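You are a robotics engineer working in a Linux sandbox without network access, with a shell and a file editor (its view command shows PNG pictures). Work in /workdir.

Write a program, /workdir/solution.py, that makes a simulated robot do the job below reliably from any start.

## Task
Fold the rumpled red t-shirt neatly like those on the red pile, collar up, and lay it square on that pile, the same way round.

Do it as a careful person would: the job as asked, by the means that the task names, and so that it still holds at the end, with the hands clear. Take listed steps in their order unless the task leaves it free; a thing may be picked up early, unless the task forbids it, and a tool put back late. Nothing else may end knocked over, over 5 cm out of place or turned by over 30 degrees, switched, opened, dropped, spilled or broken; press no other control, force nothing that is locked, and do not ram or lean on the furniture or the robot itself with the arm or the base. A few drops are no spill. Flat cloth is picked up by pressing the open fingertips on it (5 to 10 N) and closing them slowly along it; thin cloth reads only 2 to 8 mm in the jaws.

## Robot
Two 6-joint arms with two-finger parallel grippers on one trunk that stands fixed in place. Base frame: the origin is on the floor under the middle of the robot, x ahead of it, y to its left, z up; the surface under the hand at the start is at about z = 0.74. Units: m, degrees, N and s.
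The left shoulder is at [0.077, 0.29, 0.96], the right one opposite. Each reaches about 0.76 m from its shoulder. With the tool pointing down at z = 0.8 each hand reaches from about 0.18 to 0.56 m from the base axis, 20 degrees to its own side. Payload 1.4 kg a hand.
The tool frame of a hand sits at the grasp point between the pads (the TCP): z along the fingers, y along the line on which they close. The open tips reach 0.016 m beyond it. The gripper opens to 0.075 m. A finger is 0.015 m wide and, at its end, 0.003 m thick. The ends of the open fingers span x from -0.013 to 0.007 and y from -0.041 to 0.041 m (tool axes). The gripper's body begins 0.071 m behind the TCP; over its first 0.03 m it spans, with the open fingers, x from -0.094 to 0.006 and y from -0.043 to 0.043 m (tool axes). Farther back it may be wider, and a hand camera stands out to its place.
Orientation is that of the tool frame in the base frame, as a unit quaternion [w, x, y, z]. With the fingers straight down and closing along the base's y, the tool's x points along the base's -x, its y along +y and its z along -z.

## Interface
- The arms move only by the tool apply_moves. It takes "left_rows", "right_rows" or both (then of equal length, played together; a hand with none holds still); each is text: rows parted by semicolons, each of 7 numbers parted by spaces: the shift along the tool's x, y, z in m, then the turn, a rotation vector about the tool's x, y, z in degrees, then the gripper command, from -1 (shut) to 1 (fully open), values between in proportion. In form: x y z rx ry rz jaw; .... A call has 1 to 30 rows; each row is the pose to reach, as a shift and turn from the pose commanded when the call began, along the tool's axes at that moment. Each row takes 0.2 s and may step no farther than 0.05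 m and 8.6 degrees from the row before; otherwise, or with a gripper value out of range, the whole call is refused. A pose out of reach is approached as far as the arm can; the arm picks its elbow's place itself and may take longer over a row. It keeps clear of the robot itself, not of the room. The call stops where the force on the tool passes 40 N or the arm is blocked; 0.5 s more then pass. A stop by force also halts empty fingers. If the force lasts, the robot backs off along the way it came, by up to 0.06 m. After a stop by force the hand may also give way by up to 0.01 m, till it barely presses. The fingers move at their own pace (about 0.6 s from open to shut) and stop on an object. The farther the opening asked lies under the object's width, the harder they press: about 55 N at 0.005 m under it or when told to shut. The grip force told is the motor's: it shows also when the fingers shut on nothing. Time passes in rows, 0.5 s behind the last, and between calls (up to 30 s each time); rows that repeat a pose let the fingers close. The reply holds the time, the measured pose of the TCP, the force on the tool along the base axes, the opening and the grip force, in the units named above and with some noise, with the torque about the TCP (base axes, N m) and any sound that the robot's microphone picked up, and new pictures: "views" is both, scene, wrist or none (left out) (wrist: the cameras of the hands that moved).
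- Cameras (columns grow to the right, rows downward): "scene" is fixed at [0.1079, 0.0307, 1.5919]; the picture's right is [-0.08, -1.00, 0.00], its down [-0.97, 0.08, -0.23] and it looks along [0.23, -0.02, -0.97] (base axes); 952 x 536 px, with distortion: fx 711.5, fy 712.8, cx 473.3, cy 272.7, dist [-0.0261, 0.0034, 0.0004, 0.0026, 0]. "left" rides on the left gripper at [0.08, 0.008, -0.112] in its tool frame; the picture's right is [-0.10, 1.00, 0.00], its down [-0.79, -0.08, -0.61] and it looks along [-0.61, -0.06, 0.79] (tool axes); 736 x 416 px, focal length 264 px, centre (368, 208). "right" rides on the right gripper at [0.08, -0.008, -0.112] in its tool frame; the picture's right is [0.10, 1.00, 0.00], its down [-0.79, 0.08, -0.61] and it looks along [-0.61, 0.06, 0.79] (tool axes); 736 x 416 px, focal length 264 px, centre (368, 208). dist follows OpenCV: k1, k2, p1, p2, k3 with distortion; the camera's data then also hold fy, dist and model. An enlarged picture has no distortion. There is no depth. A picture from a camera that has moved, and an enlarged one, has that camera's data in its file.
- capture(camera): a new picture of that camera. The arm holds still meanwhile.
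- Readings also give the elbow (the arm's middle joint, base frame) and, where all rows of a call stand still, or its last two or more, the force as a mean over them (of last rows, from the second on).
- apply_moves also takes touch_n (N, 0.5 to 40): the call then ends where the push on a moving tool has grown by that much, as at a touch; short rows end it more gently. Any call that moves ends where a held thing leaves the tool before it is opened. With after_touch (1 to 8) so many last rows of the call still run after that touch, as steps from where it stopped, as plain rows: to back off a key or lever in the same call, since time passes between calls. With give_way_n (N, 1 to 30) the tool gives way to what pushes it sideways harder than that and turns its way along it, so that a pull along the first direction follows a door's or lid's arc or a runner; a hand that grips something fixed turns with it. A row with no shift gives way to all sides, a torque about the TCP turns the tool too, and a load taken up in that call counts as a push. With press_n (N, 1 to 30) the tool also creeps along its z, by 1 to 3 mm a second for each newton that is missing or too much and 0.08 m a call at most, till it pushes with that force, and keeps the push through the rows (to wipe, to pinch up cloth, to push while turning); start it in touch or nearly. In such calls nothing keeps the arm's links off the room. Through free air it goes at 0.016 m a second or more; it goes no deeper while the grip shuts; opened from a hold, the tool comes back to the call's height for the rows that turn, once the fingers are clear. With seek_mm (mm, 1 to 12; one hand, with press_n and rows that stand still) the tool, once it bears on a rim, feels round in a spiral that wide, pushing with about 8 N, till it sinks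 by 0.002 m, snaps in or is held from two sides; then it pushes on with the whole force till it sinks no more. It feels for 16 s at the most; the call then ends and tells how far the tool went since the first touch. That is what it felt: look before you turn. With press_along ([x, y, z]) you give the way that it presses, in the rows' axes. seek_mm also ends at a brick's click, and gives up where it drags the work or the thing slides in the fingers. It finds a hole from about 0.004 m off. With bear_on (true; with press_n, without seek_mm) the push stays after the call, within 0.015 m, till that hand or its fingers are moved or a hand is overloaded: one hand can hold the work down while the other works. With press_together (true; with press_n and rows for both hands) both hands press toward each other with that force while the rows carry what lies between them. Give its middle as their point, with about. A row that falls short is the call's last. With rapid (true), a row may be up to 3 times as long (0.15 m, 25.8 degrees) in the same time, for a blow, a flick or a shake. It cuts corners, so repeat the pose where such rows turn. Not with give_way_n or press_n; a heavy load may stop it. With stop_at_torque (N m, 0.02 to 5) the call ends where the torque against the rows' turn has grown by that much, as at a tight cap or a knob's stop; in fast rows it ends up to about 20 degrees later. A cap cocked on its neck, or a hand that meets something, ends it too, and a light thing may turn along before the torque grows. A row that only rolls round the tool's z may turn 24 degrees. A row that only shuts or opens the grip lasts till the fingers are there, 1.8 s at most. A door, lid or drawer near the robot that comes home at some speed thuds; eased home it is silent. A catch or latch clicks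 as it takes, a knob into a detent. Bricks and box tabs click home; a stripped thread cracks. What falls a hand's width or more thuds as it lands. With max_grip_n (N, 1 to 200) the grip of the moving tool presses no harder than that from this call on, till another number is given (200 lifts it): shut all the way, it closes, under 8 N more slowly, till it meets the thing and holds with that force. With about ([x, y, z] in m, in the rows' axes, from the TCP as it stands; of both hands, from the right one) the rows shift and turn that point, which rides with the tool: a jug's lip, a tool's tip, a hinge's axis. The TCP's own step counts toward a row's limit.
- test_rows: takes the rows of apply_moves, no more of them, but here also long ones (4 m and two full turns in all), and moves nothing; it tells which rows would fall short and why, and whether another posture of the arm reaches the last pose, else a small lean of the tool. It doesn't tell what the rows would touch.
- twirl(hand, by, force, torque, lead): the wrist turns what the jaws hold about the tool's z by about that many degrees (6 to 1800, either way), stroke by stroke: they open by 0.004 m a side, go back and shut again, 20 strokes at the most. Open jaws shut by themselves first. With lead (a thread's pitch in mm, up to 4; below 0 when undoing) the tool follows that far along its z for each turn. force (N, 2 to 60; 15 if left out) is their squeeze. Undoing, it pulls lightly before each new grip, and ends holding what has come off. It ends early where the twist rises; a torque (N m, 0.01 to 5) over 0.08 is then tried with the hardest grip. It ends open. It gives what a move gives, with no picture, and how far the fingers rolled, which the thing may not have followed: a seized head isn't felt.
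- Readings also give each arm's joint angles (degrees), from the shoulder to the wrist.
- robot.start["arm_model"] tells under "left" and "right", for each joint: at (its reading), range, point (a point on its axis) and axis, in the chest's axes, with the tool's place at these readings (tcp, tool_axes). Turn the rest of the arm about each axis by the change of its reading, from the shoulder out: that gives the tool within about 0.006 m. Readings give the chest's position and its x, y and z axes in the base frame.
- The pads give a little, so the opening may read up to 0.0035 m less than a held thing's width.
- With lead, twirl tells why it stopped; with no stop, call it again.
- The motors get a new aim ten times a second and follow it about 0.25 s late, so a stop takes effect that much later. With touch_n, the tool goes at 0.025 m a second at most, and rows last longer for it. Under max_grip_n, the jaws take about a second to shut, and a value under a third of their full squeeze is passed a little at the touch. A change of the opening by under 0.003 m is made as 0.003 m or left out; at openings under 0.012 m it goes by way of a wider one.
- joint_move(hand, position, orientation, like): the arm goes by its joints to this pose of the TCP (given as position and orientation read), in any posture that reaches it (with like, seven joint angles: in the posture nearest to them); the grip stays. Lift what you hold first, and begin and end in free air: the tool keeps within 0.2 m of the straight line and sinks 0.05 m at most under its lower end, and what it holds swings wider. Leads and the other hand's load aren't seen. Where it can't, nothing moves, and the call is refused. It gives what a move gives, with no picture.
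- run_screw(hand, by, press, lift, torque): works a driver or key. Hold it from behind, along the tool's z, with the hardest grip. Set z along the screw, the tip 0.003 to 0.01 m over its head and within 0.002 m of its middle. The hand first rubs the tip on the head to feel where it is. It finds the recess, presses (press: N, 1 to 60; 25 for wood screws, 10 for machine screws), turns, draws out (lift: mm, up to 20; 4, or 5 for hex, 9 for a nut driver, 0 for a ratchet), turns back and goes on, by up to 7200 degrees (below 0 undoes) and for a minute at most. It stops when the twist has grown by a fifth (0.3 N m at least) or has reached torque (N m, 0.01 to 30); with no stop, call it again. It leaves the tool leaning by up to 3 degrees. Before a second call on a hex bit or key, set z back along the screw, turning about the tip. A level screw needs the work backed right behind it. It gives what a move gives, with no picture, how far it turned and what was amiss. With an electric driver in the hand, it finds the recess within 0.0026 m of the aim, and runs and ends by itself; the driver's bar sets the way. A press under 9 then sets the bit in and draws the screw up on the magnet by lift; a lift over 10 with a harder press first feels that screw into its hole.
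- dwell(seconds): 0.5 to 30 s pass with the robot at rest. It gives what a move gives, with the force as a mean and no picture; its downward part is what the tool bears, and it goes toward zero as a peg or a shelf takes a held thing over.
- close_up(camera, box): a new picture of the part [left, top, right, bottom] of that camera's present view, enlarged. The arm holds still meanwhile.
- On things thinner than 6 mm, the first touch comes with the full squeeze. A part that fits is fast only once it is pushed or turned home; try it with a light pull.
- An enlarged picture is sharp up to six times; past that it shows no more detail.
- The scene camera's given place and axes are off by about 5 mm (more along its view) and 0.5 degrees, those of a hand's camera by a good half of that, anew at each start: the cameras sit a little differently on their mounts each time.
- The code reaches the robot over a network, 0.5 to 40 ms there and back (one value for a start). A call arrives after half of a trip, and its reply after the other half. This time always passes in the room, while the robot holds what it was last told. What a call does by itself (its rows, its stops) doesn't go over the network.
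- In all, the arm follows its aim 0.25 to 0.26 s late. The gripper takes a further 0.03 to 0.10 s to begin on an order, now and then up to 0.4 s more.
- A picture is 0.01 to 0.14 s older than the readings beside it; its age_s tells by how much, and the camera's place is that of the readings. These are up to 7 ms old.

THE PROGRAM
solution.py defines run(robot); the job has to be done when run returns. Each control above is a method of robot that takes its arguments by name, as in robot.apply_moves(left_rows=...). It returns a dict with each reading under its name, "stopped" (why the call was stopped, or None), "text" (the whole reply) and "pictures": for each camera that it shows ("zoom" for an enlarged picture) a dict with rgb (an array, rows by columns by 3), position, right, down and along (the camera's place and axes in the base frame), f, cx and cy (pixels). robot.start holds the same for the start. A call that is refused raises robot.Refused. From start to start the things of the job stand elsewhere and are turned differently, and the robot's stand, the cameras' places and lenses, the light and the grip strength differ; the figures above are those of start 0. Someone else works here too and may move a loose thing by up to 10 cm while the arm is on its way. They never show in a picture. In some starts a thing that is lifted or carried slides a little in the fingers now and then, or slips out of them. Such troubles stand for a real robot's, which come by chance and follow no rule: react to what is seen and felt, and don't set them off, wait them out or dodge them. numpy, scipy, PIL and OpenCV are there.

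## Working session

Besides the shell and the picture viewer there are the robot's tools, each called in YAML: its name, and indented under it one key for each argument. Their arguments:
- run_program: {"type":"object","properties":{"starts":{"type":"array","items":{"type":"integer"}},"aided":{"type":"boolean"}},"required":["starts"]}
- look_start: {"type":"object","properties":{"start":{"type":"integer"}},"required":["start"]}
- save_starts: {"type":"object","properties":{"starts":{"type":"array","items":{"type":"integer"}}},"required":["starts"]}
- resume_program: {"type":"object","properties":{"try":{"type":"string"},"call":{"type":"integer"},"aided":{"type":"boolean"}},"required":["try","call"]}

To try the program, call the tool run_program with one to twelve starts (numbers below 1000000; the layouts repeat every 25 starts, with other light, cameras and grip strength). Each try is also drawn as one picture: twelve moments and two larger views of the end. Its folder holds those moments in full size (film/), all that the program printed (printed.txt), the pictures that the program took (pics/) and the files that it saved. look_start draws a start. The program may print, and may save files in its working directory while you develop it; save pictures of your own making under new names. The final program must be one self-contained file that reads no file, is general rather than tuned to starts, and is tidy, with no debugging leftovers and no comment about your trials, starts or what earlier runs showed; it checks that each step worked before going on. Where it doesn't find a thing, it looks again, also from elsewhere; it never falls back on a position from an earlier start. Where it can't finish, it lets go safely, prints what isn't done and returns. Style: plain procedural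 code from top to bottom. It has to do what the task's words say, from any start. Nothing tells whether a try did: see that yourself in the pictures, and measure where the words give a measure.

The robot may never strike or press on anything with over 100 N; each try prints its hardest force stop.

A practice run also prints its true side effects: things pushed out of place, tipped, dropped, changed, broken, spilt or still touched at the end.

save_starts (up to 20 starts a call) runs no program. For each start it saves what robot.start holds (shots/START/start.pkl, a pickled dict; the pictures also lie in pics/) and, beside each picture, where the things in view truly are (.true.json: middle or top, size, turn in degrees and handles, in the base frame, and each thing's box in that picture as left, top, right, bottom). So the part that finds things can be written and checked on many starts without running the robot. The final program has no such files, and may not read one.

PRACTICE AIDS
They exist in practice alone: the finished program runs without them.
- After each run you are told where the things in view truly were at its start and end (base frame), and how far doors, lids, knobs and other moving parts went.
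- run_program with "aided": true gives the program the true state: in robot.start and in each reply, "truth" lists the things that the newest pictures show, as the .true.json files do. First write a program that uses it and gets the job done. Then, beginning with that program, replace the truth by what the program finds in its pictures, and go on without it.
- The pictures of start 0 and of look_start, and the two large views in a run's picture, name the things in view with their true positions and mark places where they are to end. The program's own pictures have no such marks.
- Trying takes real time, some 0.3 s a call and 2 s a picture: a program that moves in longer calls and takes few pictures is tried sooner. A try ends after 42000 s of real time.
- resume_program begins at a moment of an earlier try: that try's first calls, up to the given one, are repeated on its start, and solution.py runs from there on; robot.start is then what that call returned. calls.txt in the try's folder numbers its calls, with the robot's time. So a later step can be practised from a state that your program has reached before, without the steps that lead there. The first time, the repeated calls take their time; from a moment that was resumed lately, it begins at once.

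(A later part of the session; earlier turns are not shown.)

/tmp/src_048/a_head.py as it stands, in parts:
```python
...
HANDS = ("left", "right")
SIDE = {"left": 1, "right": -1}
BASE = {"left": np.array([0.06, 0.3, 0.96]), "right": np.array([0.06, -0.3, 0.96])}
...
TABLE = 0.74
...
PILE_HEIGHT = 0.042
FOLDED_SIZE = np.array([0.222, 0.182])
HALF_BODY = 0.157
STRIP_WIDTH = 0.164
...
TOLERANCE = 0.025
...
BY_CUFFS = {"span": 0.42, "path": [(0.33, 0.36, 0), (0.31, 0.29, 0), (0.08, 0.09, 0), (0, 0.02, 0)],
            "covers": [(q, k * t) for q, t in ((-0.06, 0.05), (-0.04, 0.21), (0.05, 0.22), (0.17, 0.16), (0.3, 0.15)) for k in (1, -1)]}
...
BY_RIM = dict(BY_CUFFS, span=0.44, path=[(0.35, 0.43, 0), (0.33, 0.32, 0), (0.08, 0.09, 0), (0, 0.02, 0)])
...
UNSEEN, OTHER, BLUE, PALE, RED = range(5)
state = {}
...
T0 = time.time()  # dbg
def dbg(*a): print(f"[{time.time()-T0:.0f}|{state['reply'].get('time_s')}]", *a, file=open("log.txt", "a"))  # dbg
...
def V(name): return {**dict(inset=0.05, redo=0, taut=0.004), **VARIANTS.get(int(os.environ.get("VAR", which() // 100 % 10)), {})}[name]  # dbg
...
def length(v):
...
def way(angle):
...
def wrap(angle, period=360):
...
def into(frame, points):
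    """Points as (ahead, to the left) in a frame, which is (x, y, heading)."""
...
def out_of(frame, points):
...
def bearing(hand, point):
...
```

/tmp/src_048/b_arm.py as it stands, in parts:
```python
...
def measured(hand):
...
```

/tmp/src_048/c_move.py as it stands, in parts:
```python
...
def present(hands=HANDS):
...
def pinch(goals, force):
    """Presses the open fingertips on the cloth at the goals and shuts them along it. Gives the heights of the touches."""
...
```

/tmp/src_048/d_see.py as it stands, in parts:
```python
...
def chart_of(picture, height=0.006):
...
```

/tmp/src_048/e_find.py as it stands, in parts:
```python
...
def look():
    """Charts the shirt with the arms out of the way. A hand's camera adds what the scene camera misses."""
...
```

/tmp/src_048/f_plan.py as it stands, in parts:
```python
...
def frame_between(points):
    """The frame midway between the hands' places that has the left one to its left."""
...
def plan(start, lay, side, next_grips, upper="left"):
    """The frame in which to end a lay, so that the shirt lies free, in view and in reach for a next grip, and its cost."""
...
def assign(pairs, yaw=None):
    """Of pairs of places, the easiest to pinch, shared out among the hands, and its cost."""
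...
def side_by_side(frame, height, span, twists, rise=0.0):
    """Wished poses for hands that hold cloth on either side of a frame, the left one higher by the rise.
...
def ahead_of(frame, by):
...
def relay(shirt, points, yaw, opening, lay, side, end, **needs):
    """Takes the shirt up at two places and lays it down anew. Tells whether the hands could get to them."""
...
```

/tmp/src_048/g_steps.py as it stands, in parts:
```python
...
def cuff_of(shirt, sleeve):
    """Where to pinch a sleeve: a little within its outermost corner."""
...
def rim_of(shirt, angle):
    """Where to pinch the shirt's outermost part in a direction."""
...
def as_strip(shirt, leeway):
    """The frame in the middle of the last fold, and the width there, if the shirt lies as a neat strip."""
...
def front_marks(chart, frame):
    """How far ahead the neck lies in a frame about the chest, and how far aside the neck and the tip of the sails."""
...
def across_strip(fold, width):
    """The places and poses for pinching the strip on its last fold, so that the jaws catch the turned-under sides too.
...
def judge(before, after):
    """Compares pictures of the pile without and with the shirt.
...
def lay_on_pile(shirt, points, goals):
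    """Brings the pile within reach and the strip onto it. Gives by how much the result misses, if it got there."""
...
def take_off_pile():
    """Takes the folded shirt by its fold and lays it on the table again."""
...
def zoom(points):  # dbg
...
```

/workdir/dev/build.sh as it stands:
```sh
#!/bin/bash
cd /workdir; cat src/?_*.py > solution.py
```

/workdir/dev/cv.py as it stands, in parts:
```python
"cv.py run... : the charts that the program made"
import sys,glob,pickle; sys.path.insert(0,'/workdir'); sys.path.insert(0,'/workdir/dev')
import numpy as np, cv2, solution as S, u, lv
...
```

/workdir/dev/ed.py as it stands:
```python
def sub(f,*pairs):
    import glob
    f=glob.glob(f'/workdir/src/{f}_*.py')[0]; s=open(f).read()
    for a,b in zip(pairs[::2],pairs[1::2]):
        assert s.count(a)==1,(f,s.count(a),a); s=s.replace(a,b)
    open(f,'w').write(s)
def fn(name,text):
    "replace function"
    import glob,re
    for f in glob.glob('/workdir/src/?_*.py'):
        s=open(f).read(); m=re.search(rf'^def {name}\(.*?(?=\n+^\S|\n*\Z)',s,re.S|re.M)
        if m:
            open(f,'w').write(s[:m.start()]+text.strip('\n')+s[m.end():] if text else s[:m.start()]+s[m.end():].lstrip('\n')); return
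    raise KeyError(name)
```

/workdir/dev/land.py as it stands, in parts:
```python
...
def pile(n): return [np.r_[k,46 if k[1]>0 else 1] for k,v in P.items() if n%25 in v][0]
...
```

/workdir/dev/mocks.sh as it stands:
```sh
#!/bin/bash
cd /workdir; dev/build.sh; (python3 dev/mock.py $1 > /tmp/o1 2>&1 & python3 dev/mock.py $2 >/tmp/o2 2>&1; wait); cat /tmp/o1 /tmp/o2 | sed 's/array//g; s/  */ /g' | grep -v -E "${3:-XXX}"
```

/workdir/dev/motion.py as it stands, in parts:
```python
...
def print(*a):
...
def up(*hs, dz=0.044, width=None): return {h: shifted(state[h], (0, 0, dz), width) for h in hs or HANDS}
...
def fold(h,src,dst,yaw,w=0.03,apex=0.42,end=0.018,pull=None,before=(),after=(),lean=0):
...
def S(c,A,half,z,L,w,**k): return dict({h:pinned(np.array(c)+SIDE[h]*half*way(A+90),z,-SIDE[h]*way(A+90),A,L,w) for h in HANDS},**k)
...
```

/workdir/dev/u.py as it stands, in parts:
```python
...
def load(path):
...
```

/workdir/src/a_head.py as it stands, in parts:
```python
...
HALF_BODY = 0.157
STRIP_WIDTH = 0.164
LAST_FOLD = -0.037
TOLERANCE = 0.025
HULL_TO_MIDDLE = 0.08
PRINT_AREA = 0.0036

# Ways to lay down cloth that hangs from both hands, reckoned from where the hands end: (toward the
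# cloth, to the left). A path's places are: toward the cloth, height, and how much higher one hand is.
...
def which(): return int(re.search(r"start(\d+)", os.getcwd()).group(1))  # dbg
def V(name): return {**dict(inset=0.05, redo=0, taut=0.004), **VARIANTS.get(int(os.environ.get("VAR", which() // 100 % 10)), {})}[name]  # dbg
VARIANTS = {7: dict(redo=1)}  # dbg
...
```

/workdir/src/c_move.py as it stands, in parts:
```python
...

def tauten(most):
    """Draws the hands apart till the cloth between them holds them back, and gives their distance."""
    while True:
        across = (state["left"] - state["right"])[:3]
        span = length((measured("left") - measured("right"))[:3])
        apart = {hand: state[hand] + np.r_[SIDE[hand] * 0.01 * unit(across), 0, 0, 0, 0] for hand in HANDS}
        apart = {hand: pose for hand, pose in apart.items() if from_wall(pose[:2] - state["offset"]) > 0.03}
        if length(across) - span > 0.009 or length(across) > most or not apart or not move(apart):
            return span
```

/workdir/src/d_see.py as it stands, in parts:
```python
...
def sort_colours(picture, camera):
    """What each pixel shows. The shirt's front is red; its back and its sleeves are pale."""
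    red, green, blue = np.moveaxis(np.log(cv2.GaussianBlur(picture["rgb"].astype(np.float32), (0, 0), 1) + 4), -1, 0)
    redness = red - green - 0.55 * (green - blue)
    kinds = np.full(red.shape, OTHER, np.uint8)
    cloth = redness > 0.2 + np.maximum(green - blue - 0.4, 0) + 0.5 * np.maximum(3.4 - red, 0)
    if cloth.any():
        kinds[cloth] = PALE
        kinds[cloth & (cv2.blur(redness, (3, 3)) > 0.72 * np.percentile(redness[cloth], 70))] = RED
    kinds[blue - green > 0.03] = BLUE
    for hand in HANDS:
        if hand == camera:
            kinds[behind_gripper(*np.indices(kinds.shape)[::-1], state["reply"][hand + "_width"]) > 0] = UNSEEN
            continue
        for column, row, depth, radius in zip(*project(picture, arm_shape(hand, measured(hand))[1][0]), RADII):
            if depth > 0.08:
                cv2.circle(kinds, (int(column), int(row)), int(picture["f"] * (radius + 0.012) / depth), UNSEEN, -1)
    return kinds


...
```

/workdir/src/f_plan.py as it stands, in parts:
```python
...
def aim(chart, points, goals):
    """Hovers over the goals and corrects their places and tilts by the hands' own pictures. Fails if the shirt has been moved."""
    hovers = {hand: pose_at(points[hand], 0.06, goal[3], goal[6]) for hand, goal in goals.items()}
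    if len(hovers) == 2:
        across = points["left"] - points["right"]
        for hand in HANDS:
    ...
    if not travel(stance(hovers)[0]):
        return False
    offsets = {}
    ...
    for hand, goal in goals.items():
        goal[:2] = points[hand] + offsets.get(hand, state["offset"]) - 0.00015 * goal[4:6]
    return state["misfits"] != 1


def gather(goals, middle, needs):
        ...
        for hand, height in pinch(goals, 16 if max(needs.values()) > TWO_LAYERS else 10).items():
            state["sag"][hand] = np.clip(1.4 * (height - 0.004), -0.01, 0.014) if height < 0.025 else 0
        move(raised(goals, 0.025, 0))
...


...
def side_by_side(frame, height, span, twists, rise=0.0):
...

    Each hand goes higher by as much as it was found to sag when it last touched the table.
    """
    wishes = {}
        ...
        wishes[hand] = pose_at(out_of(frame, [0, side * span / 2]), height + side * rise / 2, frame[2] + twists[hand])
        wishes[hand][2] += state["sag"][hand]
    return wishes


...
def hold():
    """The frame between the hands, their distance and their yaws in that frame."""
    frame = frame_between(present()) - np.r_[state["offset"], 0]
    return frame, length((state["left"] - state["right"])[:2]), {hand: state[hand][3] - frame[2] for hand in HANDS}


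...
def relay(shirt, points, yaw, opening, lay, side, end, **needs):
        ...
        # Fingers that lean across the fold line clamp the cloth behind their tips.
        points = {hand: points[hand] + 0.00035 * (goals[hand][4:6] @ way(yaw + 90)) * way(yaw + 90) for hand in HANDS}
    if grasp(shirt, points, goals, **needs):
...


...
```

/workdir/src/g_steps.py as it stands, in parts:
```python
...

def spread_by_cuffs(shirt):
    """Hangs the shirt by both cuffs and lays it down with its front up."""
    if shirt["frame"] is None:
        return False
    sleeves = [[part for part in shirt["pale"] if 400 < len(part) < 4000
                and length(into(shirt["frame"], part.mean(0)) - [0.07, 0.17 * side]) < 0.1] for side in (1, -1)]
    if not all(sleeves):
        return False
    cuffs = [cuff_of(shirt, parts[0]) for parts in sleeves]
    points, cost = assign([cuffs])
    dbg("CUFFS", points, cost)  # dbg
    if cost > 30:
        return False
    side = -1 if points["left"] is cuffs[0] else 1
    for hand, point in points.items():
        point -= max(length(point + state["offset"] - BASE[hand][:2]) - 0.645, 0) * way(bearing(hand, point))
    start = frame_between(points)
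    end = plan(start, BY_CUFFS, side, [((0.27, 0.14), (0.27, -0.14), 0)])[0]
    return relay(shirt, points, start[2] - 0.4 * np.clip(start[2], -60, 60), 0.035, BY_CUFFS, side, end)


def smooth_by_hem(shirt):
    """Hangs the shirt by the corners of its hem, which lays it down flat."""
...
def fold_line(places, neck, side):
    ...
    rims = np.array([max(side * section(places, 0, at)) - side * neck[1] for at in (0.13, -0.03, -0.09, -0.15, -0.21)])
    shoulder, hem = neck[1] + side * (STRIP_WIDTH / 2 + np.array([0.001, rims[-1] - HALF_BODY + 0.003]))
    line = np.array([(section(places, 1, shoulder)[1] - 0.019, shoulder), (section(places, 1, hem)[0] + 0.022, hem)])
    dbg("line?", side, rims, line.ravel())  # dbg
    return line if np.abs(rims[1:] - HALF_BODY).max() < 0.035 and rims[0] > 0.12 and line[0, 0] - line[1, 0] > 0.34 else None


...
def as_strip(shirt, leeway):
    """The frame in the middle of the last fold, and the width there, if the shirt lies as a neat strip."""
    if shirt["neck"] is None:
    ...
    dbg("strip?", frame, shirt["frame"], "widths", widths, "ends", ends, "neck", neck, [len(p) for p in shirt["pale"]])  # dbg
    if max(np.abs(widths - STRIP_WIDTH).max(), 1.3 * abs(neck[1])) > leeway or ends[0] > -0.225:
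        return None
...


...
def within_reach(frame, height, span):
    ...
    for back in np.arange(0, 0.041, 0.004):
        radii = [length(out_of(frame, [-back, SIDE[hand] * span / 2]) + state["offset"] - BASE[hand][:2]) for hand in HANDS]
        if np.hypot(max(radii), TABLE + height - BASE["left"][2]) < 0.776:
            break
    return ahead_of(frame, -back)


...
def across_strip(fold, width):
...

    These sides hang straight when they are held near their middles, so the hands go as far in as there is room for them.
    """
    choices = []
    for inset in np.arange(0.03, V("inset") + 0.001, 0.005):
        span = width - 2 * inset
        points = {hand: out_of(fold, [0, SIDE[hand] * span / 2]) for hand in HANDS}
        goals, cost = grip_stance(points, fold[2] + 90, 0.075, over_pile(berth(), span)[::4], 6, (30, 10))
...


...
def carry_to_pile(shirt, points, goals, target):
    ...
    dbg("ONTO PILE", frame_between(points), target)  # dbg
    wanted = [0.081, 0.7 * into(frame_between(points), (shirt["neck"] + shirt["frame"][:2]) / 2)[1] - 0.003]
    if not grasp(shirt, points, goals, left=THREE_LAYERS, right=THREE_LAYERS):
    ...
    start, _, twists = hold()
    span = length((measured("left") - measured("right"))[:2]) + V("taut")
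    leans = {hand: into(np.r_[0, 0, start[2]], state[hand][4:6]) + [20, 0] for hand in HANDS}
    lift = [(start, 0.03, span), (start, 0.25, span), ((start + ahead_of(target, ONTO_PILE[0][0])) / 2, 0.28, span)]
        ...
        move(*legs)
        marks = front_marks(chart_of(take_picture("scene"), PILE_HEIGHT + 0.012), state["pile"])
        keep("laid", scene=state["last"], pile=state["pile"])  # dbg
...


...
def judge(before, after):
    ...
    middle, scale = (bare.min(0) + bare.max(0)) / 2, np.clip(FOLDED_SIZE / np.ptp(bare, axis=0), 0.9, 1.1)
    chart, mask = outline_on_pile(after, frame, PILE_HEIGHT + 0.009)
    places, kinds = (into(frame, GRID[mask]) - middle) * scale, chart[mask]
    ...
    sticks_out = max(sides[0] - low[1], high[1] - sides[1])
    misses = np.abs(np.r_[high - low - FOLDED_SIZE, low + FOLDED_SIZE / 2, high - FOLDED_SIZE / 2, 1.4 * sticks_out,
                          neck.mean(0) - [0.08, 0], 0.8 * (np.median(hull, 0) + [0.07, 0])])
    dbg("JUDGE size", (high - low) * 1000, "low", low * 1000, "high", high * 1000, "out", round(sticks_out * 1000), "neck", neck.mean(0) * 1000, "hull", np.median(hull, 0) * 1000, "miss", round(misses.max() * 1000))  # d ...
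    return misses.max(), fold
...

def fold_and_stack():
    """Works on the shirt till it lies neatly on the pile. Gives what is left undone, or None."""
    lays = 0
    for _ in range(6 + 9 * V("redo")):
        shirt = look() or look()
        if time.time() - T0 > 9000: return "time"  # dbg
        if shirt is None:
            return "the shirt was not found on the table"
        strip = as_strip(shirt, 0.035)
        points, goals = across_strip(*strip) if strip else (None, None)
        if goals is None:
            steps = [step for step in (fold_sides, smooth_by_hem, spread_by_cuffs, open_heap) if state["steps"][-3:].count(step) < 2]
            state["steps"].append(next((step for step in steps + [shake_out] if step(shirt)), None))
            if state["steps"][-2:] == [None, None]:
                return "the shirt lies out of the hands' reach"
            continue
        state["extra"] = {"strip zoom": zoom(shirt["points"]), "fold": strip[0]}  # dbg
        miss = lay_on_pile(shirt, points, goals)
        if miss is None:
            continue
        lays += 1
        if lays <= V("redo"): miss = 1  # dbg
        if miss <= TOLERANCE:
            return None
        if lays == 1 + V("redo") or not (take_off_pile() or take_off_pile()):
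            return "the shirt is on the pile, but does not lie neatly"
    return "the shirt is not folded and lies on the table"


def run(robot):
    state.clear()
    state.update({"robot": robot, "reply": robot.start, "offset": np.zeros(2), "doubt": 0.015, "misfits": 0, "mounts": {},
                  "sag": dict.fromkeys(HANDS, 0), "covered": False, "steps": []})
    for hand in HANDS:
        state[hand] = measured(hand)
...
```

```bash
cd /workdir && cat > /tmp/e.py <<'EOF'
import sys; sys.path.insert(0,'/workdir/dev')
from ed import *
sub('a','STRIP_WIDTH = 0.164\n','STRIP_WIDTH = 0.164\nSIDE_FOLD = 0.076\n',
 'PRINT_AREA = 0.0036\n','PRINT_AREA = 0.0036\nMOST_ROUNDS = 28\n',
 'dict(inset=0.05, redo=0, taut=0.004)','dict(redo=0)')
sub('c','''def tauten(most):
    """Draws the hands apart till the cloth between them holds them back, and gives their distance."""
    while True:
        across = (state["left"] - state["right"])[:3]
        span = length((measured("left") - measured("right"))[:3])
''','''def between(left, right):
    """The true way from the right fingertips to the left ones, given the hands' poses."""
    return (left - right)[:3] - state["bias"]["left"] + state["bias"]["right"]


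def tauten(most):
    """Draws the hands apart till the cloth between them holds them back, and gives their distance."""
    while True:
        across, span = between(state["left"], state["right"]), length(between(*map(measured, HANDS)))
''')
sub('d','''        kinds[cloth & (cv2.blur(redness, (3, 3)) > 0.72 * np.percentile(redness[cloth], 70))] = RED
''','''        level = np.percentile(redness[cloth], 70)
        level = max(level, 0.85 * state["first red"].setdefault(camera, level))
        kinds[cloth & (cv2.blur(redness, (3, 3)) > 0.72 * level)] = RED
''')
sub('f','''        goal[:2] = points[hand] + offsets.get(hand, state["offset"]) - 0.00015 * goal[4:6]
''','''        state["bias"][hand][:2] = np.clip(offsets.get(hand, state["offset"]) - state["offset"], -0.015, 0.015)
        goal[:2] = points[hand] + state["offset"] + state["bias"][hand][:2] - 0.00015 * goal[4:6]
''','state["sag"][hand] = np.clip','state["bias"][hand][2] = np.clip',
'''    Each hand goes higher by as much as it was found to sag when it last touched the table.
''','''    Each hand makes up for its own bias, as it was seen and felt at its last pinch.
''','wishes[hand][2] += state["sag"][hand]','wishes[hand][:3] += state["bias"][hand]',
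'''    frame = frame_between(present()) - np.r_[state["offset"], 0]
    return frame, length((state["left"] - state["right"])[:2]), {hand: state[hand][3] - frame[2] for hand in HANDS}
''','''    points = {hand: state[hand][:2] - state["offset"] - state["bias"][hand][:2] for hand in HANDS}
    frame = frame_between(points)
    return frame, length(points["left"] - points["right"]), {hand: state[hand][3] - frame[2] for hand in HANDS}
''','0.00035 * (goals','0.0005 * (goals')
fn('spread_by_cuffs','''
def spread_by_cuffs(shirt):
    """Hangs the shirt by its cuffs, or by a shoulder whose sleeve is hidden, and lays it down with its front up."""
    frame = shirt["frame"]
    if frame is None:
        return False
    sleeves = [[part for part in shirt["pale"] if 400 < len(part) < 4000
                and length(into(frame, part.mean(0)) - [0.07, 0.17 * side]) < 0.1] for side in (1, -1)]
    if not all(sleeves) and shirt["neck"] is None:
        return False
    cuffs = [cuff_of(shirt, parts[0]) if parts else rim_of(shirt, frame[2] + turn) for parts, turn in zip(sleeves, (55, -55))]
    points, cost = assign([cuffs])
    dbg("CUFFS", points, cost, list(map(len, sleeves)))  # dbg
    if cost > 45:
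        return False
    side, lay = -1 if points["left"] is cuffs[0] else 1, BY_CUFFS if all(sleeves) else BY_RIM
    for hand, point in points.items():
        point -= max(length(point + state["offset"] - BASE[hand][:2]) - 0.645, 0) * way(bearing(hand, point))
    start = frame_between(points)
    end = plan(start, lay, side, [((0.27, 0.14), (0.27, -0.14), 0)])[0]
    return relay(shirt, points, start[2] - 0.4 * np.clip(start[2], -60, 60), 0.035, lay, side, end)
''')
sub('g','''side * (STRIP_WIDTH / 2 + np.array([0.001, rims[-1] - HALF_BODY + 0.003]))''','''side * (SIDE_FOLD + np.array([0, rims[-1] - HALF_BODY + 0.002]))''',
'''    return line if np.abs(rims[1:] - HALF_BODY).max() < 0.035 and rims[0] > 0.12 and line[0, 0] - line[1, 0] > 0.34 else None
''','''    straight = np.ptp(rims[1:]) < 0.022 and abs(rims[1:].mean() - HALF_BODY) < 0.025
    return line if straight and rims[0] > 0.12 and line[0, 0] - line[1, 0] > 0.34 else None
''',
'''    """The frame in the middle of the last fold, and the width there, if the shirt lies as a neat strip."""''',
'''    """The frame in the middle of the last fold, and the width there, if the shirt lies as a strip with its neck in the middle."""''',
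'''    if max(np.abs(widths - STRIP_WIDTH).max(), 1.3 * abs(neck[1])) > leeway or ends[0] > -0.225:''',
'''    if np.abs(widths - STRIP_WIDTH).max() > 0.035 or abs(neck[1]) > leeway or ends[0] > -0.225:''',
'''        radii = [length(out_of(frame, [-back, SIDE[hand] * span / 2]) + state["offset"] - BASE[hand][:2]) for hand in HANDS]
        if np.hypot(max(radii), TABLE + height - BASE["left"][2]) < 0.776:
''','''        wishes = side_by_side(ahead_of(frame, -back), height, span, dict.fromkeys(HANDS, 0))
        if all(length(wishes[hand][:3] - BASE[hand]) < 0.776 for hand in HANDS):
''',
'''    These sides hang straight when they are held near their middles, so the hands go as far in as there is room for them.
    """
    choices = []
    for inset in np.arange(0.03, V("inset") + 0.001, 0.005):
''','''    These sides hang straight when they are held near their middles, so the hands go as far in as there is room for
    them. They keep farther apart if the strip has to be turned far, since their fingers then twist the cloth.
    """
    choices = []
    for inset in np.arange(0.03, 0.054 - 0.00013 * abs(wrap(fold[2] - state["pile"][2])), 0.005):
''',
'''wanted = [0.081, 0.7 * into(''','''wanted = [0.079, into(''',
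'''    span = length((measured("left") - measured("right"))[:2]) + V("taut")
''','''    span = length(between(*map(measured, HANDS))[:2]) + 0.001 + 0.00012 * abs(target[2] - start[2])
''','PILE_HEIGHT + 0.012), state["pile"])','PILE_HEIGHT + 0.022), state["pile"])',
'frame, PILE_HEIGHT + 0.009)','frame, PILE_HEIGHT + 0.012)',
'''    misses = np.abs(np.r_[high - low - FOLDED_SIZE, low + FOLDED_SIZE / 2, high - FOLDED_SIZE / 2, 1.4 * sticks_out,
                          neck.mean(0) - [0.08, 0], 0.8 * (np.median(hull, 0) + [0.07, 0])])
''','''    squeezed = max(0.082 - np.ptp(neck[:, 1]), 0)
    misses = np.abs(np.r_[high - low - FOLDED_SIZE, low + FOLDED_SIZE / 2, high - FOLDED_SIZE / 2, sticks_out / 0.6, squeezed,
                          neck.mean(0) - [0.08, 0], 0.8 * (np.median(hull, 0) + [0.072, 0])])
''','''"neck", neck.mean(0) * 1000, "hull"''','''"neck", neck.mean(0) * 1000, round(np.ptp(neck[:, 1]) * 1000), "hull"''',
'''    state.update({"robot": robot, "reply": robot.start, "offset": np.zeros(2), "doubt": 0.015, "misfits": 0, "mounts": {},
                  "sag": dict.fromkeys(HANDS, 0), "covered": False, "steps": []})
''','''    state.update({"robot": robot, "reply": robot.start, "offset": np.zeros(2), "bias": {hand: np.zeros(3) for hand in HANDS},
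                  "doubt": 0.015, "misfits": 0, "mounts": {}, "first red": {}, "covered": False, "steps": []})
''')
fn('fold_and_stack','''
def fold_and_stack():
    """Works on the shirt till it lies neatly on the pile. Gives what is left undone, or None."""
    for rounds in range(MOST_ROUNDS):
        shirt = look() or look()
        if time.time() - T0 > 8000: return "time"  # dbg
        if shirt is None:
            return "the shirt was not found on the table"
        leeway = TOLERANCE * min(0.76 + 0.016 * rounds, 1)
        strip = as_strip(shirt, leeway)
        points, goals = across_strip(*strip) if strip else (None, None)
        if goals is None:
            steps = [step for step in (fold_sides, smooth_by_hem, spread_by_cuffs, open_heap) if state["steps"][-3:].count(step) < 2]
            state["steps"].append(next((step for step in steps + [shake_out] if step(shirt)), None))
            if state["steps"][-2:] == [None, None]:
                return "the shirt lies out of the hands' reach"
            continue
        state["extra"] = {"strip zoom": zoom(shirt["points"]), "fold": strip[0]}  # dbg
        miss = lay_on_pile(shirt, points, goals)
        if miss is None:
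            continue
        if miss <= leeway:
            return None
        if time.time() - T0 > 7000: return "time"  # dbg
        if rounds > MOST_ROUNDS - 8 or not (take_off_pile() or take_off_pile()):
            return None if miss <= TOLERANCE else "the shirt is on the pile, but does not lie neatly"
    return "the shirt is not folded and lies on the table"
''')
EOF
python3 /tmp/e.py && dev/build.sh && cat > /tmp/j.py <<'EOF'
import glob,pickle,sys,numpy as np,os
sys.path.insert(0,'/workdir'); import solution as S
S.dbg=lambda *a: print(*[np.round(x) if isinstance(x,np.ndarray) else x for x in a])
for f in sorted(glob.glob('/workdir/runs/04[568]_*/k*final.pkl')):
    k=pickle.load(open(f,'rb')); S.state.update(k['state']); print(f.split('start')[1][:5],end=' '); S.judge(k['before'],k['after'])
for f in sorted(glob.glob('/workdir/runs/04[68]_*/k*laid.pkl')):
    k=pickle.load(open(f,'rb')); S.state.update(k['state']); print(f.split('start')[1],[S.front_marks(S.chart_of(k['scene'],S.PILE_HEIGHT+h),k['pile']) for h in (0.012,0.022)])
EOF
python3 /tmp/j.py; time dev/mocks.sh 0,2,8 13,9,22 'stance|\|l|\|r' | dev/f 190
```

```text
1000/ JUDGE size [226. 206.] low [-115.  -89.] high [112. 117.] out 13 neck [ 76. -24.] 103 hull [-80.  -5.] miss 26
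1001/ JUDGE size [226. 211.] low [-113.  -98.] high [113. 112.] out 15 neck [84. -3.] 88 hull [-69.  -5.] miss 29
1005/ JUDGE size [241. 196.] low [-133. -103.] high [108.  93.] out 8 neck [76. -2.] 101 hull [-84.   8.] miss 22
911/k JUDGE size [232. 216.] low [-118. -105.] high [115. 111.] out 10 neck [80. -1.] 101 hull [-65.  -5.] miss 34
913/k JUDGE size [236. 189.] low [-119.  -84.] high [118. 105.] out 7 neck [97. -8.] 109 hull [-51.  13.] miss 17
915/k JUDGE size [227. 200.] low [-119.  -87.] high [108. 113.] out 14 neck [87.  1.] 100 hull [-69.   4.] miss 24
1100/ JUDGE size [232. 200.] low [-109.  -97.] high [124. 103.] out 7 neck [ 90. -11.] 87 hull [-64.  -2.] miss 18
1122/ JUDGE size [254. 168.] low [-116.  -87.] high [138.  81.] out 7 neck [101.   8.] 103 hull [-54.  11.] miss 32
1202/ JUDGE size [237. 204.] low [-117.  -99.] high [120. 105.] out 14 neck [93. -1.] 95 hull [-61.  10.] miss 23
1203/ JUDGE size [240. 204.] low [-120.  -94.] high [120. 110.] out 12 neck [82. -2.] 103 hull [-74. -13.] miss 22
1213/ JUDGE size [227. 201.] low [-117. -101.] high [110. 100.] out 20 neck [89.  4.] 105 hull [-65.  25.] miss 34
1306/ JUDGE size [234. 189.] low [-118.  -95.] high [115.  95.] out 8 neck [80.  2.] 95 hull [-79.  12.] miss 13
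1309/ JUDGE size [242. 198.] low [-117.  -86.] high [125. 111.] out 3 neck [90.  4.] 105 hull [-61.  54.] miss 43
1312/ JUDGE size [237. 182.] low [-118.  -94.] high [119.  88.] out 3 neck [84. 11.] 103 hull [-78.   6.] miss 15
1702/ JUDGE size [244. 188.] low [-118.  -86.] high [125. 102.] out 3 neck [93. -1.] 105 hull [-68.  19.] miss 22
1715/ JUDGE size [231. 210.] low [-118.  -89.] high [113. 121.] out 7 neck [83. -1.] 101 hull [-80.  11.] miss 30
1715/ JUDGE size [238. 194.] low [-117.  -95.] high [121.  99.] out 11 neck [83.  0.] 97 hull [-73.   5.] miss 18
1100/k17_laid.pkl [array([ 0.085, -0.019]), array([ 0.084, -0.015])]
1122/k17_laid.pkl [array([0.092, 0.013]), array([0.086, 0.024])]
1202/k17_laid.pkl [array([ 0.09 , -0.008]), array([ 0.086, -0.005])]
1203/k17_laid.pkl [array([ 0.09 , -0.029]), array([ 0.086, -0.026])]
1203/k18_laid.pkl [array([0.082, 0.002]), array([0.076, 0.008])]
1203/k19_laid.pkl [array([ 0.078, -0.025]), array([ 0.076, -0.019])]
1213/k17_laid.pkl [array([0.08 , 0.003]), array([0.075, 0.005])]
1306/k17_laid.pkl [array([ 0.074, -0.011]), array([ 0.07 , -0.005])]
1309/k17_laid.pkl [array([ 0.074, -0.008]), array([ 0.069, -0.002])]
1309/k18_laid.pkl [array([0.088, 0.01 ]), array([0.082, 0.013])]
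1312/k17_laid.pkl [array([0.081, 0.002]), array([0.076, 0.008])]
1702/k17_laid.pkl [array([0.082, 0.006]), array([0.079, 0.01 ])]
1715/k14_laid.pkl [array([ 0.081, -0.03 ]), array([ 0.077, -0.025])]
1715/k15_laid.pkl [array([ 0.082, -0.011]), array([ 0.076, -0.005])]
1715/k26_laid.pkl [array([ 0.081, -0.019]), array([ 0.077, -0.014])]
1715/k27_laid.pkl [array([ 0.081, -0.013]), array([ 0.077, -0.009])]
== start 0 pile [.333 -.297 1] heap [.372 .009 .] off [.01 .008 .]
 landed [-.09 -.001] .8
Done: the shirt lies folded on the pile.
 sim 125.1 calls 59 cpu 5.0
[2|18.2] plan [.247 -.111 13.618] -> [.225 .02 .] side 1 cost .4
[2|30.7] plan [.376 .096 60.808] -> [.57 .2 .] side -1 cost 1.9
[3|51.8] plan [.282 .191 -.848] -> [.21 .06 .] side 1 cost 4.8
[4|72.7] plan [.399 .127 -89.769] -> [.405 .02 -82.5] side 1 cost 3.0
[4|72.7] plan [.399 .127 90.231] -> [.42 .12 82.5] side -1 cost 5.4
[4|72.7] plan [.394 -.026 -89.411] -> [.42 -.12 -82.5] side -1 cost 3.1
[4|72.7] plan [.394 -.026 90.589] -> [.405 -.02 90] side 1 cost 4.5
[7|100.3] ONTO PILE [.405 -.062 11.384] [.329 -.297 1.586]
[7|114.6] marks [.077 .003] wanted [.079 np.float64(-.007823097182188283)]
[7|122.2] JUDGE size [230.051 189.774] low [-115.357 -96.122] high [114.694 93.652] out 9 neck [81.414 -10.78] 97 hull [-61.117 -1.899] miss 15
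== start 2 pile [.383 -.247 1] heap [.359 .036 -15.06] off [-.003 .006 .]
 landed [-.083 .004] 1.6
Done: the shirt lies folded on the pile.
 sim 123.1 calls 59 cpu 4.9
[9|18.6] plan [.257 -.05 13.288] -> [.285 .08 -7.5] side 1 cost .1
[9|31.9] plan [.443 .137 54.132] -> [.615 .06 .] side -1 cost .5
[10|52.3] plan [.33 .049 .039] -> [.24 .1 .] side 1 cost .2
[11|74.9] plan [.427 .018 -89.274] -> [.48 -.02 -67.5] side -1 cost .7
[11|74.9] plan [.427 .018 90.726] -> [.42 -.04 82.5] side 1 cost 3.2
[14|100.1] ONTO PILE [.452 .035 26.439] [.385 -.242 1.285]
[14|113.4] marks [.083 .004] wanted [.079 np.float64(-.00810799082336144)]
[14|120.6] JUDGE size [236.151 183.343] low [-117.258 -88.361] high [118.893 94.983] out 11 neck [82.796 -5.787] 91 hull [-62.822 -6.263] miss 18
== start 8 pile [.433 -.497 1] heap [.408 -.215 -34.133] off [-.008 .007 .]
 landed [-.088 -.] -.4
Done: the shirt lies folded on the pile.
 sim 157.9 calls 69 cpu 5.1
[15|18.8] plan [.285 -.265 -6.475] -> [.33 -.16 -7.5] side 1 cost .0
[16|33.1] plan [.486 -.1 53.87] -> [.615 -.14 15] side -1 cost .3
[17|53.2] plan [.335 -.218 13.741] -> [.27 -.08 7.5] side 1 cost .6
[18|75.0] plan [.447 .011 -83.146] -> [.45 .08 -75] side 1 cost 1.2
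[18|75.0] plan [.447 .011 96.854] -> [.51 .02 67.5] side -1 cost 4.1
[20|106.7] slid [.437 -.31 2.091] [.005 .003]
[20|113.3] ONTO PILE [.466 -.011 11.424] [.428 -.304 1.091]
[21|127.4] marks [.078 -.011] wanted [.079 np.float64(.0020568610999725)]
[21|134.0] marks [.078 -.011] wanted [.079 np.float64(.0020568610999725)]
[21|140.2] marks [.078 -.011] wanted [.079 np.float64(.0020568610999725)]
[22|148.8] JUDGE size [232.134 184.154] low [-117.582 -95.685] high [114.552 88.469] out 8 neck [81.745 -12.381] 100 hull [-61.017 -4.05] miss 13
[22|157.9] slid [.445 -.503 2.458] [.005 .]
== start 13 pile [.333 -.197 1] heap [.331 .148 -19.977] off [.015 . .]
 landed [-.089 .] 4.4
 landed [-.09 .] 5.3
 landed [-.09 .] 5.0
 landed [-.089 .001] 5.6
 landed [-.09 .] 5.4
 landed [-.089 .] 4.7
Done: the shirt lies folded on the pile.
 sim 641.7 calls 373 cpu 23.7
[2|19.2] plan [.238 .082 21.73] -> [.225 .12 .] side 1 cost .7
[2|31.9] plan [.368 .192 61.662] -> [.555 .24 .] side -1 cost 1.2
[3|53.6] plan [.266 .227 .005] -> [.21 .1 .] side 1 cost 6.5
[4|74.3] plan [.395 .018 -88.09] -> [.435 -.02 -75] side -1 cost 14.2
[4|74.3] plan [.395 .018 91.91] -> [.405 -.02 90] side 1 cost 4.7
[6|100.7] ONTO PILE [.396 .036 4.502] [.33 -.196 1.551]
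[7|114.2] marks [.078 .005] wanted [.079 np.float64(-.00822834185310417)]
[7|120.0] marks [.078 .005] wanted [.079 np.float64(-.00822834185310417)]
[8|125.8] marks [.078 .005] wanted [.079 np.float64(-.00822834185310417)]
[8|132.8] JUDGE size [229.053 194.013] low [-121.666 -86.191] high [107.386 107.822] out 15 neck [76.867 -.611] 98 hull [-68.002 .571] miss 25
[8|132.8] TAKE OFF [.198 -.194 1.551]
[8|132.8] plan [.226 -.193 1.551] -> [.27 .1 .] side 1 cost .1
[9|151.5] plan [.436 .11 -.588] -> [.57 .24 .] side -1 cost 1.6
[11|188.9] ONTO PILE [.364 .219 5.067] [.329 -.196 1.551]
[12|203.4] marks None wanted [.079 np.float64(-.008454909771514078)]
[12|210.4] JUDGE size [228.798 195.938] low [-121.692 -86.028] high [107.106 109.91] out 15 neck [77.174 2.005] 103 hull [-68.415 .586] miss 25
[12|210.4] TAKE OFF [.199 -.195 1.551]
[12|210.4] plan [.227 -.194 1.551] -> [.27 .1 .] side 1 cost .1
[13|229.1] plan [.436 .111 .301] -> [.57 .24 .] side -1 cost 1.6
[15|266.5] ONTO PILE [.364 .219 5.08] [.329 -.196 1.551]
[16|281.0] marks None wanted [.079 np.float64(-.008676963386600758)]
[16|288.0] JUDGE size [228.666 195.943] low [-121.774 -86.157] high [106.892 109.786] out 16 neck [76.797 1.06] 101 hull [-68.555 .951] miss 26
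[16|288.0] TAKE OFF [.199 -.193 1.551]
[16|288.0] plan [.227 -.192 1.551] -> [.27 .1 .] side 1 cost .1
[16|306.7] SHAKE {'left': ([.435 .188]) 'right': ([.264 .043])} right False .039672
[17|306.7] plan [.349 .116 -49.858] -> [.225 .16 .] side 1 cost 1.1
[18|334.1] SHAKE {'left': ([.221 .224]) 'right': ([.226 .104])} right False .066288
[18|334.1] plan [.224 .164 2.397] -> [.225 .16 .] side 1 cost .8
[19|365.4] plan [.393 .163 -3.324] -> [.57 .24 .] side -1 cost 1.7
[19|378.9] !! tight left [.228 .357 1.167 59.938 45.119 8.917 .] -.0
[19|379.6] !! tight left [.228 .367 1.167 59.938 45.119 8.917 .] -.002
[19|380.3] !! tight left [.228 .377 1.167 59.938 45.119 8.917 .] -.003
[19|381.0] !! tight left [.228 .387 1.167 59.938 45.119 8.917 .] -.004
[19|381.7] !! tight left [.228 .397 1.167 59.938 45.119 8.917 .] -.005
[19|382.4] !! tight left [.228 .407 1.167 59.938 45.119 8.917 .] -.005
[19|383.1] !! tight left [.228 .417 1.167 59.938 45.119 8.917 .] -.006
[19|383.8] !! tight left [.228 .427 1.167 59.938 49.102 11.939 .] -.002
[21|403.2] ONTO PILE [.366 .219 5.122] [.33 -.196 1.551]
[22|417.7] marks None wanted [.079 np.float64(-.007982970280838206)]
[22|424.7] JUDGE size [230.809 199.643] low [-121.73 -86.358] high [109.079 113.285] out 17 neck [77.814 3.451] 102 hull [-68.09 1.108] miss 28
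[22|424.7] TAKE OFF [.199 -.195 1.551]
[22|424.7] plan [.227 -.194 1.551] -> [.27 .1 .] side 1 cost .1
[22|443.4] plan [.436 .111 -.572] -> [.57 .24 .] side -1 cost 1.6
[23|456.5] !! tight left [.226 .357 1.167 58.782 45.116 8.929 .] -.001
[23|457.2] !! tight left [.226 .367 1.167 58.782 45.116 8.929 .] -.002
[23|457.9] !! tight left [.226 .377 1.167 58.782 45.116 8.929 .] -.003
[23|458.6] !! tight left [.226 .387 1.167 58.782 45.116 8.929 .] -.004
[23|459.3] !! tight left [.226 .397 1.167 58.782 45.116 8.929 .] -.005
[23|460.0] !! tight left [.226 .407 1.167 58.782 45.116 8.929 .] -.006
[23|460.7] !! tight left [.226 .417 1.167 58.782 45.116 8.929 .] -.006
[23|461.4] !! tight left [.226 .427 1.167 58.782 49.096 11.955 .] -.003
[25|480.8] ONTO PILE [.365 .219 5.127] [.329 -.196 1.551]
[25|495.3] marks None wanted [.079 np.float64(-.008051904163981265)]
[26|502.3] JUDGE size [228.577 197.854] low [-121.652 -86.195] high [106.925 111.659] out 17 neck [77.457 2.496] 103 hull [-68.312 .957] miss 28
[26|502.3] TAKE OFF [.199 -.194 1.551]
[26|502.3] plan [.227 -.194 1.551] -> [.27 .1 .] side 1 cost .1
[26|521.0] SHAKE {'left': ([.435 .19]) 'right': ([.264 .045])} right False .039647999999999996
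[26|521.0] plan [.349 .118 -49.729] -> [.225 .16 .] side 1 cost 1.1
[27|548.4] SHAKE {'left': ([.221 .224]) 'right': ([.227 .105])} right False .0663
[28|548.4] plan [.224 .164 3.014] -> [.225 .16 .] side 1 cost .8
[28|579.7] plan [.393 .163 -3.282] -> [.57 .24 .] side -1 cost 1.7
[29|593.2] !! tight left [.228 .357 1.167 59.92 45.119 8.914 .] -.0
[29|593.9] !! tight left [.228 .367 1.167 59.92 45.119 8.914 .] -.002
[29|594.6] !! tight left [.228 .377 1.167 59.92 45.119 8.914 .] -.003
[29|595.3] !! tight left [.228 .387 1.167 59.92 45.119 8.914 .] -.004
[29|596.0] !! tight left [.228 .397 1.167 59.92 45.119 8.914 .] -.005
[29|596.7] !! tight left [.228 .407 1.167 59.92 45.119 8.914 .] -.005
[29|597.4] !! tight left [.228 .417 1.167 59.92 45.119 8.914 .] -.006
[29|598.1] !! tight left [.228 .427 1.167 59.92 49.101 11.938 .] -.002
[31|617.5] ONTO PILE [.366 .219 5.111] [.33 -.196 1.551]
[31|632.0] marks None wanted [.079 np.float64(-.008169648458128294)]
[31|639.0] JUDGE size [229.142 195.772] low [-121.67 -86.24] high [107.473 109.531] out 15 neck [76.984 1.085] 100 hull [-68.116 1.303] miss 25
== start 9 pile [.658 .026 46] heap [.493 .259 14.491] off [.003 .002 .]
 landed [-.087 -.001] .3
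Done: the shirt lies folded on the pile.
 sim 135.4 calls 60 cpu 3.6
[32|19.4] plan [.407 .115 29.667] -> [.315 .32 -37.5] side 1 cost 5.5
[33|34.5] plan [.474 .291 22.767] -> [.54 .32 .] side -1 cost 2.0
[34|56.4] plan [.253 .313 -.44] -> [.255 .34 -22.5] side 1 cost 12.7
[35|81.0] plan [.394 .19 67.658] -> [.345 .22 30] side 1 cost 26.7
[36|109.4] ONTO PILE [.394 .256 -56.051] [.658 .025 46.353]
[37|124.5] marks [.078 -.008] wanted [.079 np.float64(-.00879831918992317)]
[37|132.1] JUDGE size [230.254 186.784] low [-118.447 -95.704] high [111.807 91.079] out 12 neck [79.708 -10.237] 101 hull [-64.608 1.371] miss 20
== start 22 pile [.587 .026 46] heap [.375 .265 21.552] off [.008 .01 .]
 landed [-.088 -.] 1.0
 landed [-.088 -.001] -1.1
 landed [-.088 -.] -1.1
 landed [-.088 -.001] -1.2
 landed [-.088 -.] -1.3
 landed [-.088 -.] -1.3
 landed [-.088 -.001] -1.4
 landed [-.088 -.] -1.4
Not done: the shirt is on the pile but does not lie neatly.
 sim 925.8 calls 542 cpu 28.6
[38|19.0] plan [.304 .105 36.539] -> [.24 .26 -15] side 1 cost 9.8
[38|32.9] plan [.385 .289 40.322] -> [.525 .28 .] side -1 cost 26.3
[39|54.8] plan [.234 .265 .091] -> [.24 .36 -22.5] side 1 cost 46.4
[40|79.3] plan [.374 .214 67.964] -> [.36 .22 37.5] side 1 cost 36.6
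[41|108.5] ONTO PILE [.403 .264 -48.496] [.586 .024 45.688]
[42|124.0] marks [.078 -.003] wanted [.079 np.float64(-.010065492048496116)]
[42|131.4] JUDGE size [264.431 194.341] low [-120.344 -90.117] high [144.087 104.224] out 18 neck [105.199 -3.551] 78 hull [-59.071 -6.09] miss 42
[42|131.4] TAKE OFF [.5 -.079 45.688]
[42|131.4] plan [.519 -.059 45.688] -> [.255 .26 -7.5] side 1 cost .5
[43|150.7] plan [.424 .246 -10.826] -> [.585 .18 -7.5] side -1 cost 31.3
[45|189.8] ONTO PILE [.38 .188 -2.41] [.586 .023 45.688]
[45|203.7] marks [.077 -.008] wanted [.079 np.float64(-.004823348951582424)]
[45|211.1] JUDGE size [264.787 194.108] low [-120.606 -96.576] high [144.181 97.532] out 14 neck [104.602 -9.336] 77 hull [-60.162 -7.444] miss 43
[45|211.1] TAKE OFF [.5 -.078 45.688]
[45|211.1] plan [.52 -.058 45.688] -> [.255 .26 -7.5] side 1 cost .5
[46|230.0] plan [.424 .244 -10.759] -> [.585 .18 -7.5] side -1 cost 31.3
[48|268.7] ONTO PILE [.38 .19 -2.609] [.586 .024 45.688]
[49|282.6] marks [.078 -.007] wanted [.079 np.float64(-.0057180825314597575)]
[49|290.0] JUDGE size [264.268 195.022] low [-120.119 -96.196] high [144.149 98.826] out 15 neck [104.882 -9.09] 76 hull [-59.582 -6.309] miss 42
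[49|290.0] TAKE OFF [.499 -.077 45.688]
[49|290.0] plan [.519 -.057 45.688] -> [.255 .26 -7.5] side 1 cost .5
[49|308.9] SHAKE {'left': ([.244 .206]) 'right': ([.428 .186])} right False .039596
[49|308.9] plan [.336 .196 83.736] -> [.225 .26 7.5] side 1 cost 8.9
[51|346.5] SHAKE {'left': ([.215 .325]) 'right': ([.233 .209])} right False .066232
[51|346.5] plan [.224 .267 8.747] -> [.225 .26 7.5] side 1 cost 8.2
[51|355.0] !! tight right [.587 .256 1.167 144.27 63.756 84.518 .] -.002
[52|387.9] plan [.391 .287 3.146] -> [.585 .18 -7.5] side -1 cost 31.3
[54|427.0] ONTO PILE [.38 .187 -2.338] [.586 .024 45.688]
[54|441.1] marks [.078 -.008] wanted [.079 np.float64(-.004454308270097185)]
[54|448.5] JUDGE size [265.794 194.651] low [-120.119 -95.92] high [145.675 98.731] out 15 neck [105.001 -9.166] 77 hull [-59.407 -6.323] miss 44
[54|448.5] TAKE OFF [.5 -.078 45.688]
[54|448.5] plan [.519 -.058 45.688] -> [.255 .26 -7.5] side 1 cost .5
[55|467.4] plan [.425 .245 -10.773] -> [.585 .18 -7.5] side -1 cost 31.3
[57|506.5] ONTO PILE [.38 .188 -2.373] [.586 .024 45.688]
[58|520.4] marks [.078 -.008] wanted [.079 np.float64(-.005051160295223579)]
[58|527.8] JUDGE size [264.268 193.738] low [-120.119 -96.196] high [144.149 97.542] out 13 neck [104.97 -9.25] 76 hull [-59.276 -6.35] miss 42
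[58|527.8] TAKE OFF [.5 -.078 45.688]
[58|527.8] plan [.519 -.057 45.688] -> [.255 .26 -7.5] side 1 cost .5
[59|546.7] SHAKE {'left': ([.244 .206]) 'right': ([.428 .186])} right False .039604
[59|546.7] plan [.336 .196 83.731] -> [.225 .26 7.5] side 1 cost 8.9
[60|584.3] SHAKE {'left': ([.215 .325]) 'right': ([.233 .209])} right False .06622
[60|584.3] plan [.224 .267 8.81] -> [.225 .26 7.5] side 1 cost 8.2
[61|592.8] !! tight right [.587 .256 1.167 144.27 63.751 84.522 .] -.002
[61|625.7] plan [.393 .288 3.544] -> [.585 .18 -7.5] side -1 cost 31.3
[63|664.8] ONTO PILE [.38 .188 -2.445] [.586 .024 45.688]
[64|678.7] marks [.078 -.008] wanted [.079 np.float64(-.0050364842913156955)]
[64|686.1] JUDGE size [264.355 193.534] low [-120.206 -96] high [144.149 97.535] out 14 neck [104.996 -9.05] 76 hull [-59.32 -6.287] miss 42
[64|686.1] TAKE OFF [.499 -.077 45.688]
[64|686.1] plan [.519 -.057 45.688] -> [.255 .26 -7.5] side 1 cost .5
[65|705.0] plan [.425 .244 -10.366] -> [.585 .18 -7.5] side -1 cost 31.3
[67|744.1] ONTO PILE [.38 .188 -2.494] [.586 .023 45.688]
[68|758.0] marks [.077 -.008] wanted [.079 np.float64(-.004736796021147507)]
[68|765.4] JUDGE size [264.53 193.534] low [-120.381 -97.199] high [144.149 96.335] out 13 neck [104.568 -9.569] 75 hull [-59.844 -7.486] miss 43
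[68|765.4] TAKE OFF [.5 -.078 45.688]
[68|765.4] plan [.52 -.058 45.688] -> [.255 .26 -7.5] side 1 cost .5
[69|784.3] SHAKE {'left': ([.245 .202]) 'right': ([.426 .185])} right False .039624
[69|784.3] plan [.336 .193 84.394] -> [.225 .26 7.5] side 1 cost 9.0
[70|820.7] SHAKE {'left': ([.215 .325]) 'right': ([.233 .209])} right False .06622399999999999
[70|820.7] plan [.224 .267 8.698] -> [.225 .26 7.5] side 1 cost 8.2
[71|829.2] !! tight right [.586 .256 1.167 144.27 63.743 84.53 .] -.002
[71|862.1] plan [.392 .288 4.048] -> [.585 .18 -7.5] side -1 cost 31.3
[73|901.2] ONTO PILE [.38 .188 -2.479] [.586 .024 45.688]
[74|915.1] marks [.078 -.008] wanted [.079 np.float64(-.004757428550438182)]
[74|922.5] JUDGE size [264.06 193.655] low [-119.937 -96.194] high [144.122 97.461] out 14 neck [104.765 -9.803] 75 hull [-59.229 -6.231] miss 42
real	1m14.562s
user	1m35.550s
sys	0m1.533s
```

```bash
cd /workdir && cat dev/jv.py; grep -n "keep\|def \|random\|normal" dev/mock.py | head -50; python3 dev/jv.py '04[68]_start1[1237][0-2][029]' 4
```

```text
#!/usr/bin/env python3
"""jv.py glob cols: before/after wrist pictures of the pile from above, with the judged outline"""
import sys,glob,pickle; sys.path.insert(0,'/workdir'); sys.path.insert(0,'/workdir/dev')
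import numpy as np, cv2, solution as S, u
S.dbg=lambda *a: print(*[np.round(x) if isinstance(x,np.ndarray) else x for x in a])
def top(p,fr,z,n=320):
    g=np.stack(np.meshgrid((n/2-np.arange(n))*.001,(n/2-np.arange(n))*.001,indexing='ij'),-1)
    c,r,_=S.project(p,np.dstack([S.out_of(fr,g),np.full((n,n),S.TABLE+z)]))
    return cv2.remap(p['rgb'],c.astype(np.float32),r.astype(np.float32),cv2.INTER_CUBIC)[...,::-1].copy()
T=[]
for f in sorted(glob.glob(f'/workdir/runs/{sys.argv[1]}/k*_final.pkl')):
    d=pickle.load(open(f,'rb')); S.state.clear(); S.state.update(d['state']); print(f.split('/')[3],end=' ')
    S.judge(d['before'],d['after'])
    fr=S.find_pile(d['before']); fr=S.state['pile'] if fr is None else fr
    print('   eye',S.into(fr,d['before']['position'][:2]),d['before']['position'][2])
    for p,z in ((d['before'],0.042),(d['after'],0.051)):
        im=top(p,fr,z); cv2.rectangle(im,(160-91,160-111),(160+91,160+111),(0,255,0),1); cv2.putText(im,f.split('/')[3][4:],(2,12),0,0.45,(0,0,0),1); T.append(im)
u.tile(T,int(sys.argv[2]),'/workdir/pics/a.png')
6:def tex(f,z,frame,seed):
22:    def __init__(s,n):
23:        st=u.start(n); s.start=st; s.t=0; s.onpile=False; s.early=False; s.last=None; s.calls=0; s.rng=np.random.default_rng(n)
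31:        s.heap=np.r_[h['centre'][:2],S.wrap(a(h)-a(h0))]; s.cloth=('heap',s.heap,(1,1)); s.err={h:Rot.from_rotvec(s.rng.normal(0,0.04,3)).as_matrix() for h in S.HANDS}; s.off=np.r_[s.rng.normal(0,0.008,2),0]
32:    def rep(s):
37:    def tip(s,h): return s.P[h][0]+S.TIP*s.P[h][1][:,2]
38:    def apply_moves(s,**k):
61:    def capture(s,camera,**k):
74:    def close_up(s,**k): return dict(pictures=dict(zoom={}))
76:    os.makedirs(f'/tmp/dry_start{n}',exist_ok=True); os.chdir(f'/tmp/dry_start{n}'); open('log.txt','w'); S.state.clear(); S.keep=lambda *a,**k:0
046_start1100 JUDGE size [232. 200.] low [-109.  -97.] high [124. 103.] out 7 neck [ 90. -11.] 87 hull [-64.  -2.] miss 18
   eye [-0.07  -0.027] 1.1603
046_start1122 JUDGE size [254. 168.] low [-116.  -87.] high [138.  81.] out 7 neck [101.   8.] 103 hull [-54.  11.] miss 32
   eye [-0.187  0.003] 1.1195
046_start1202 JUDGE size [237. 204.] low [-117.  -99.] high [120. 105.] out 14 neck [93. -1.] 95 hull [-61.  10.] miss 23
   eye [-0.197 -0.006] 1.1211
048_start1309 JUDGE size [242. 198.] low [-117.  -86.] high [125. 111.] out 3 neck [90.  4.] 105 hull [-61.  54.] miss 43
   eye [-0.204 -0.015] 1.1235
048_start1312 JUDGE size [237. 182.] low [-118.  -94.] high [119.  88.] out 3 neck [84. 11.] 103 hull [-78.   6.] miss 15
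   eye [-0.067 -0.001] 1.1583
048_start1702 JUDGE size [244. 188.] low [-118.  -86.] high [125. 102.] out 3 neck [93. -1.] 105 hull [-68.  19.] miss 22
   eye [-0.21 -0.01] 1.1215
```

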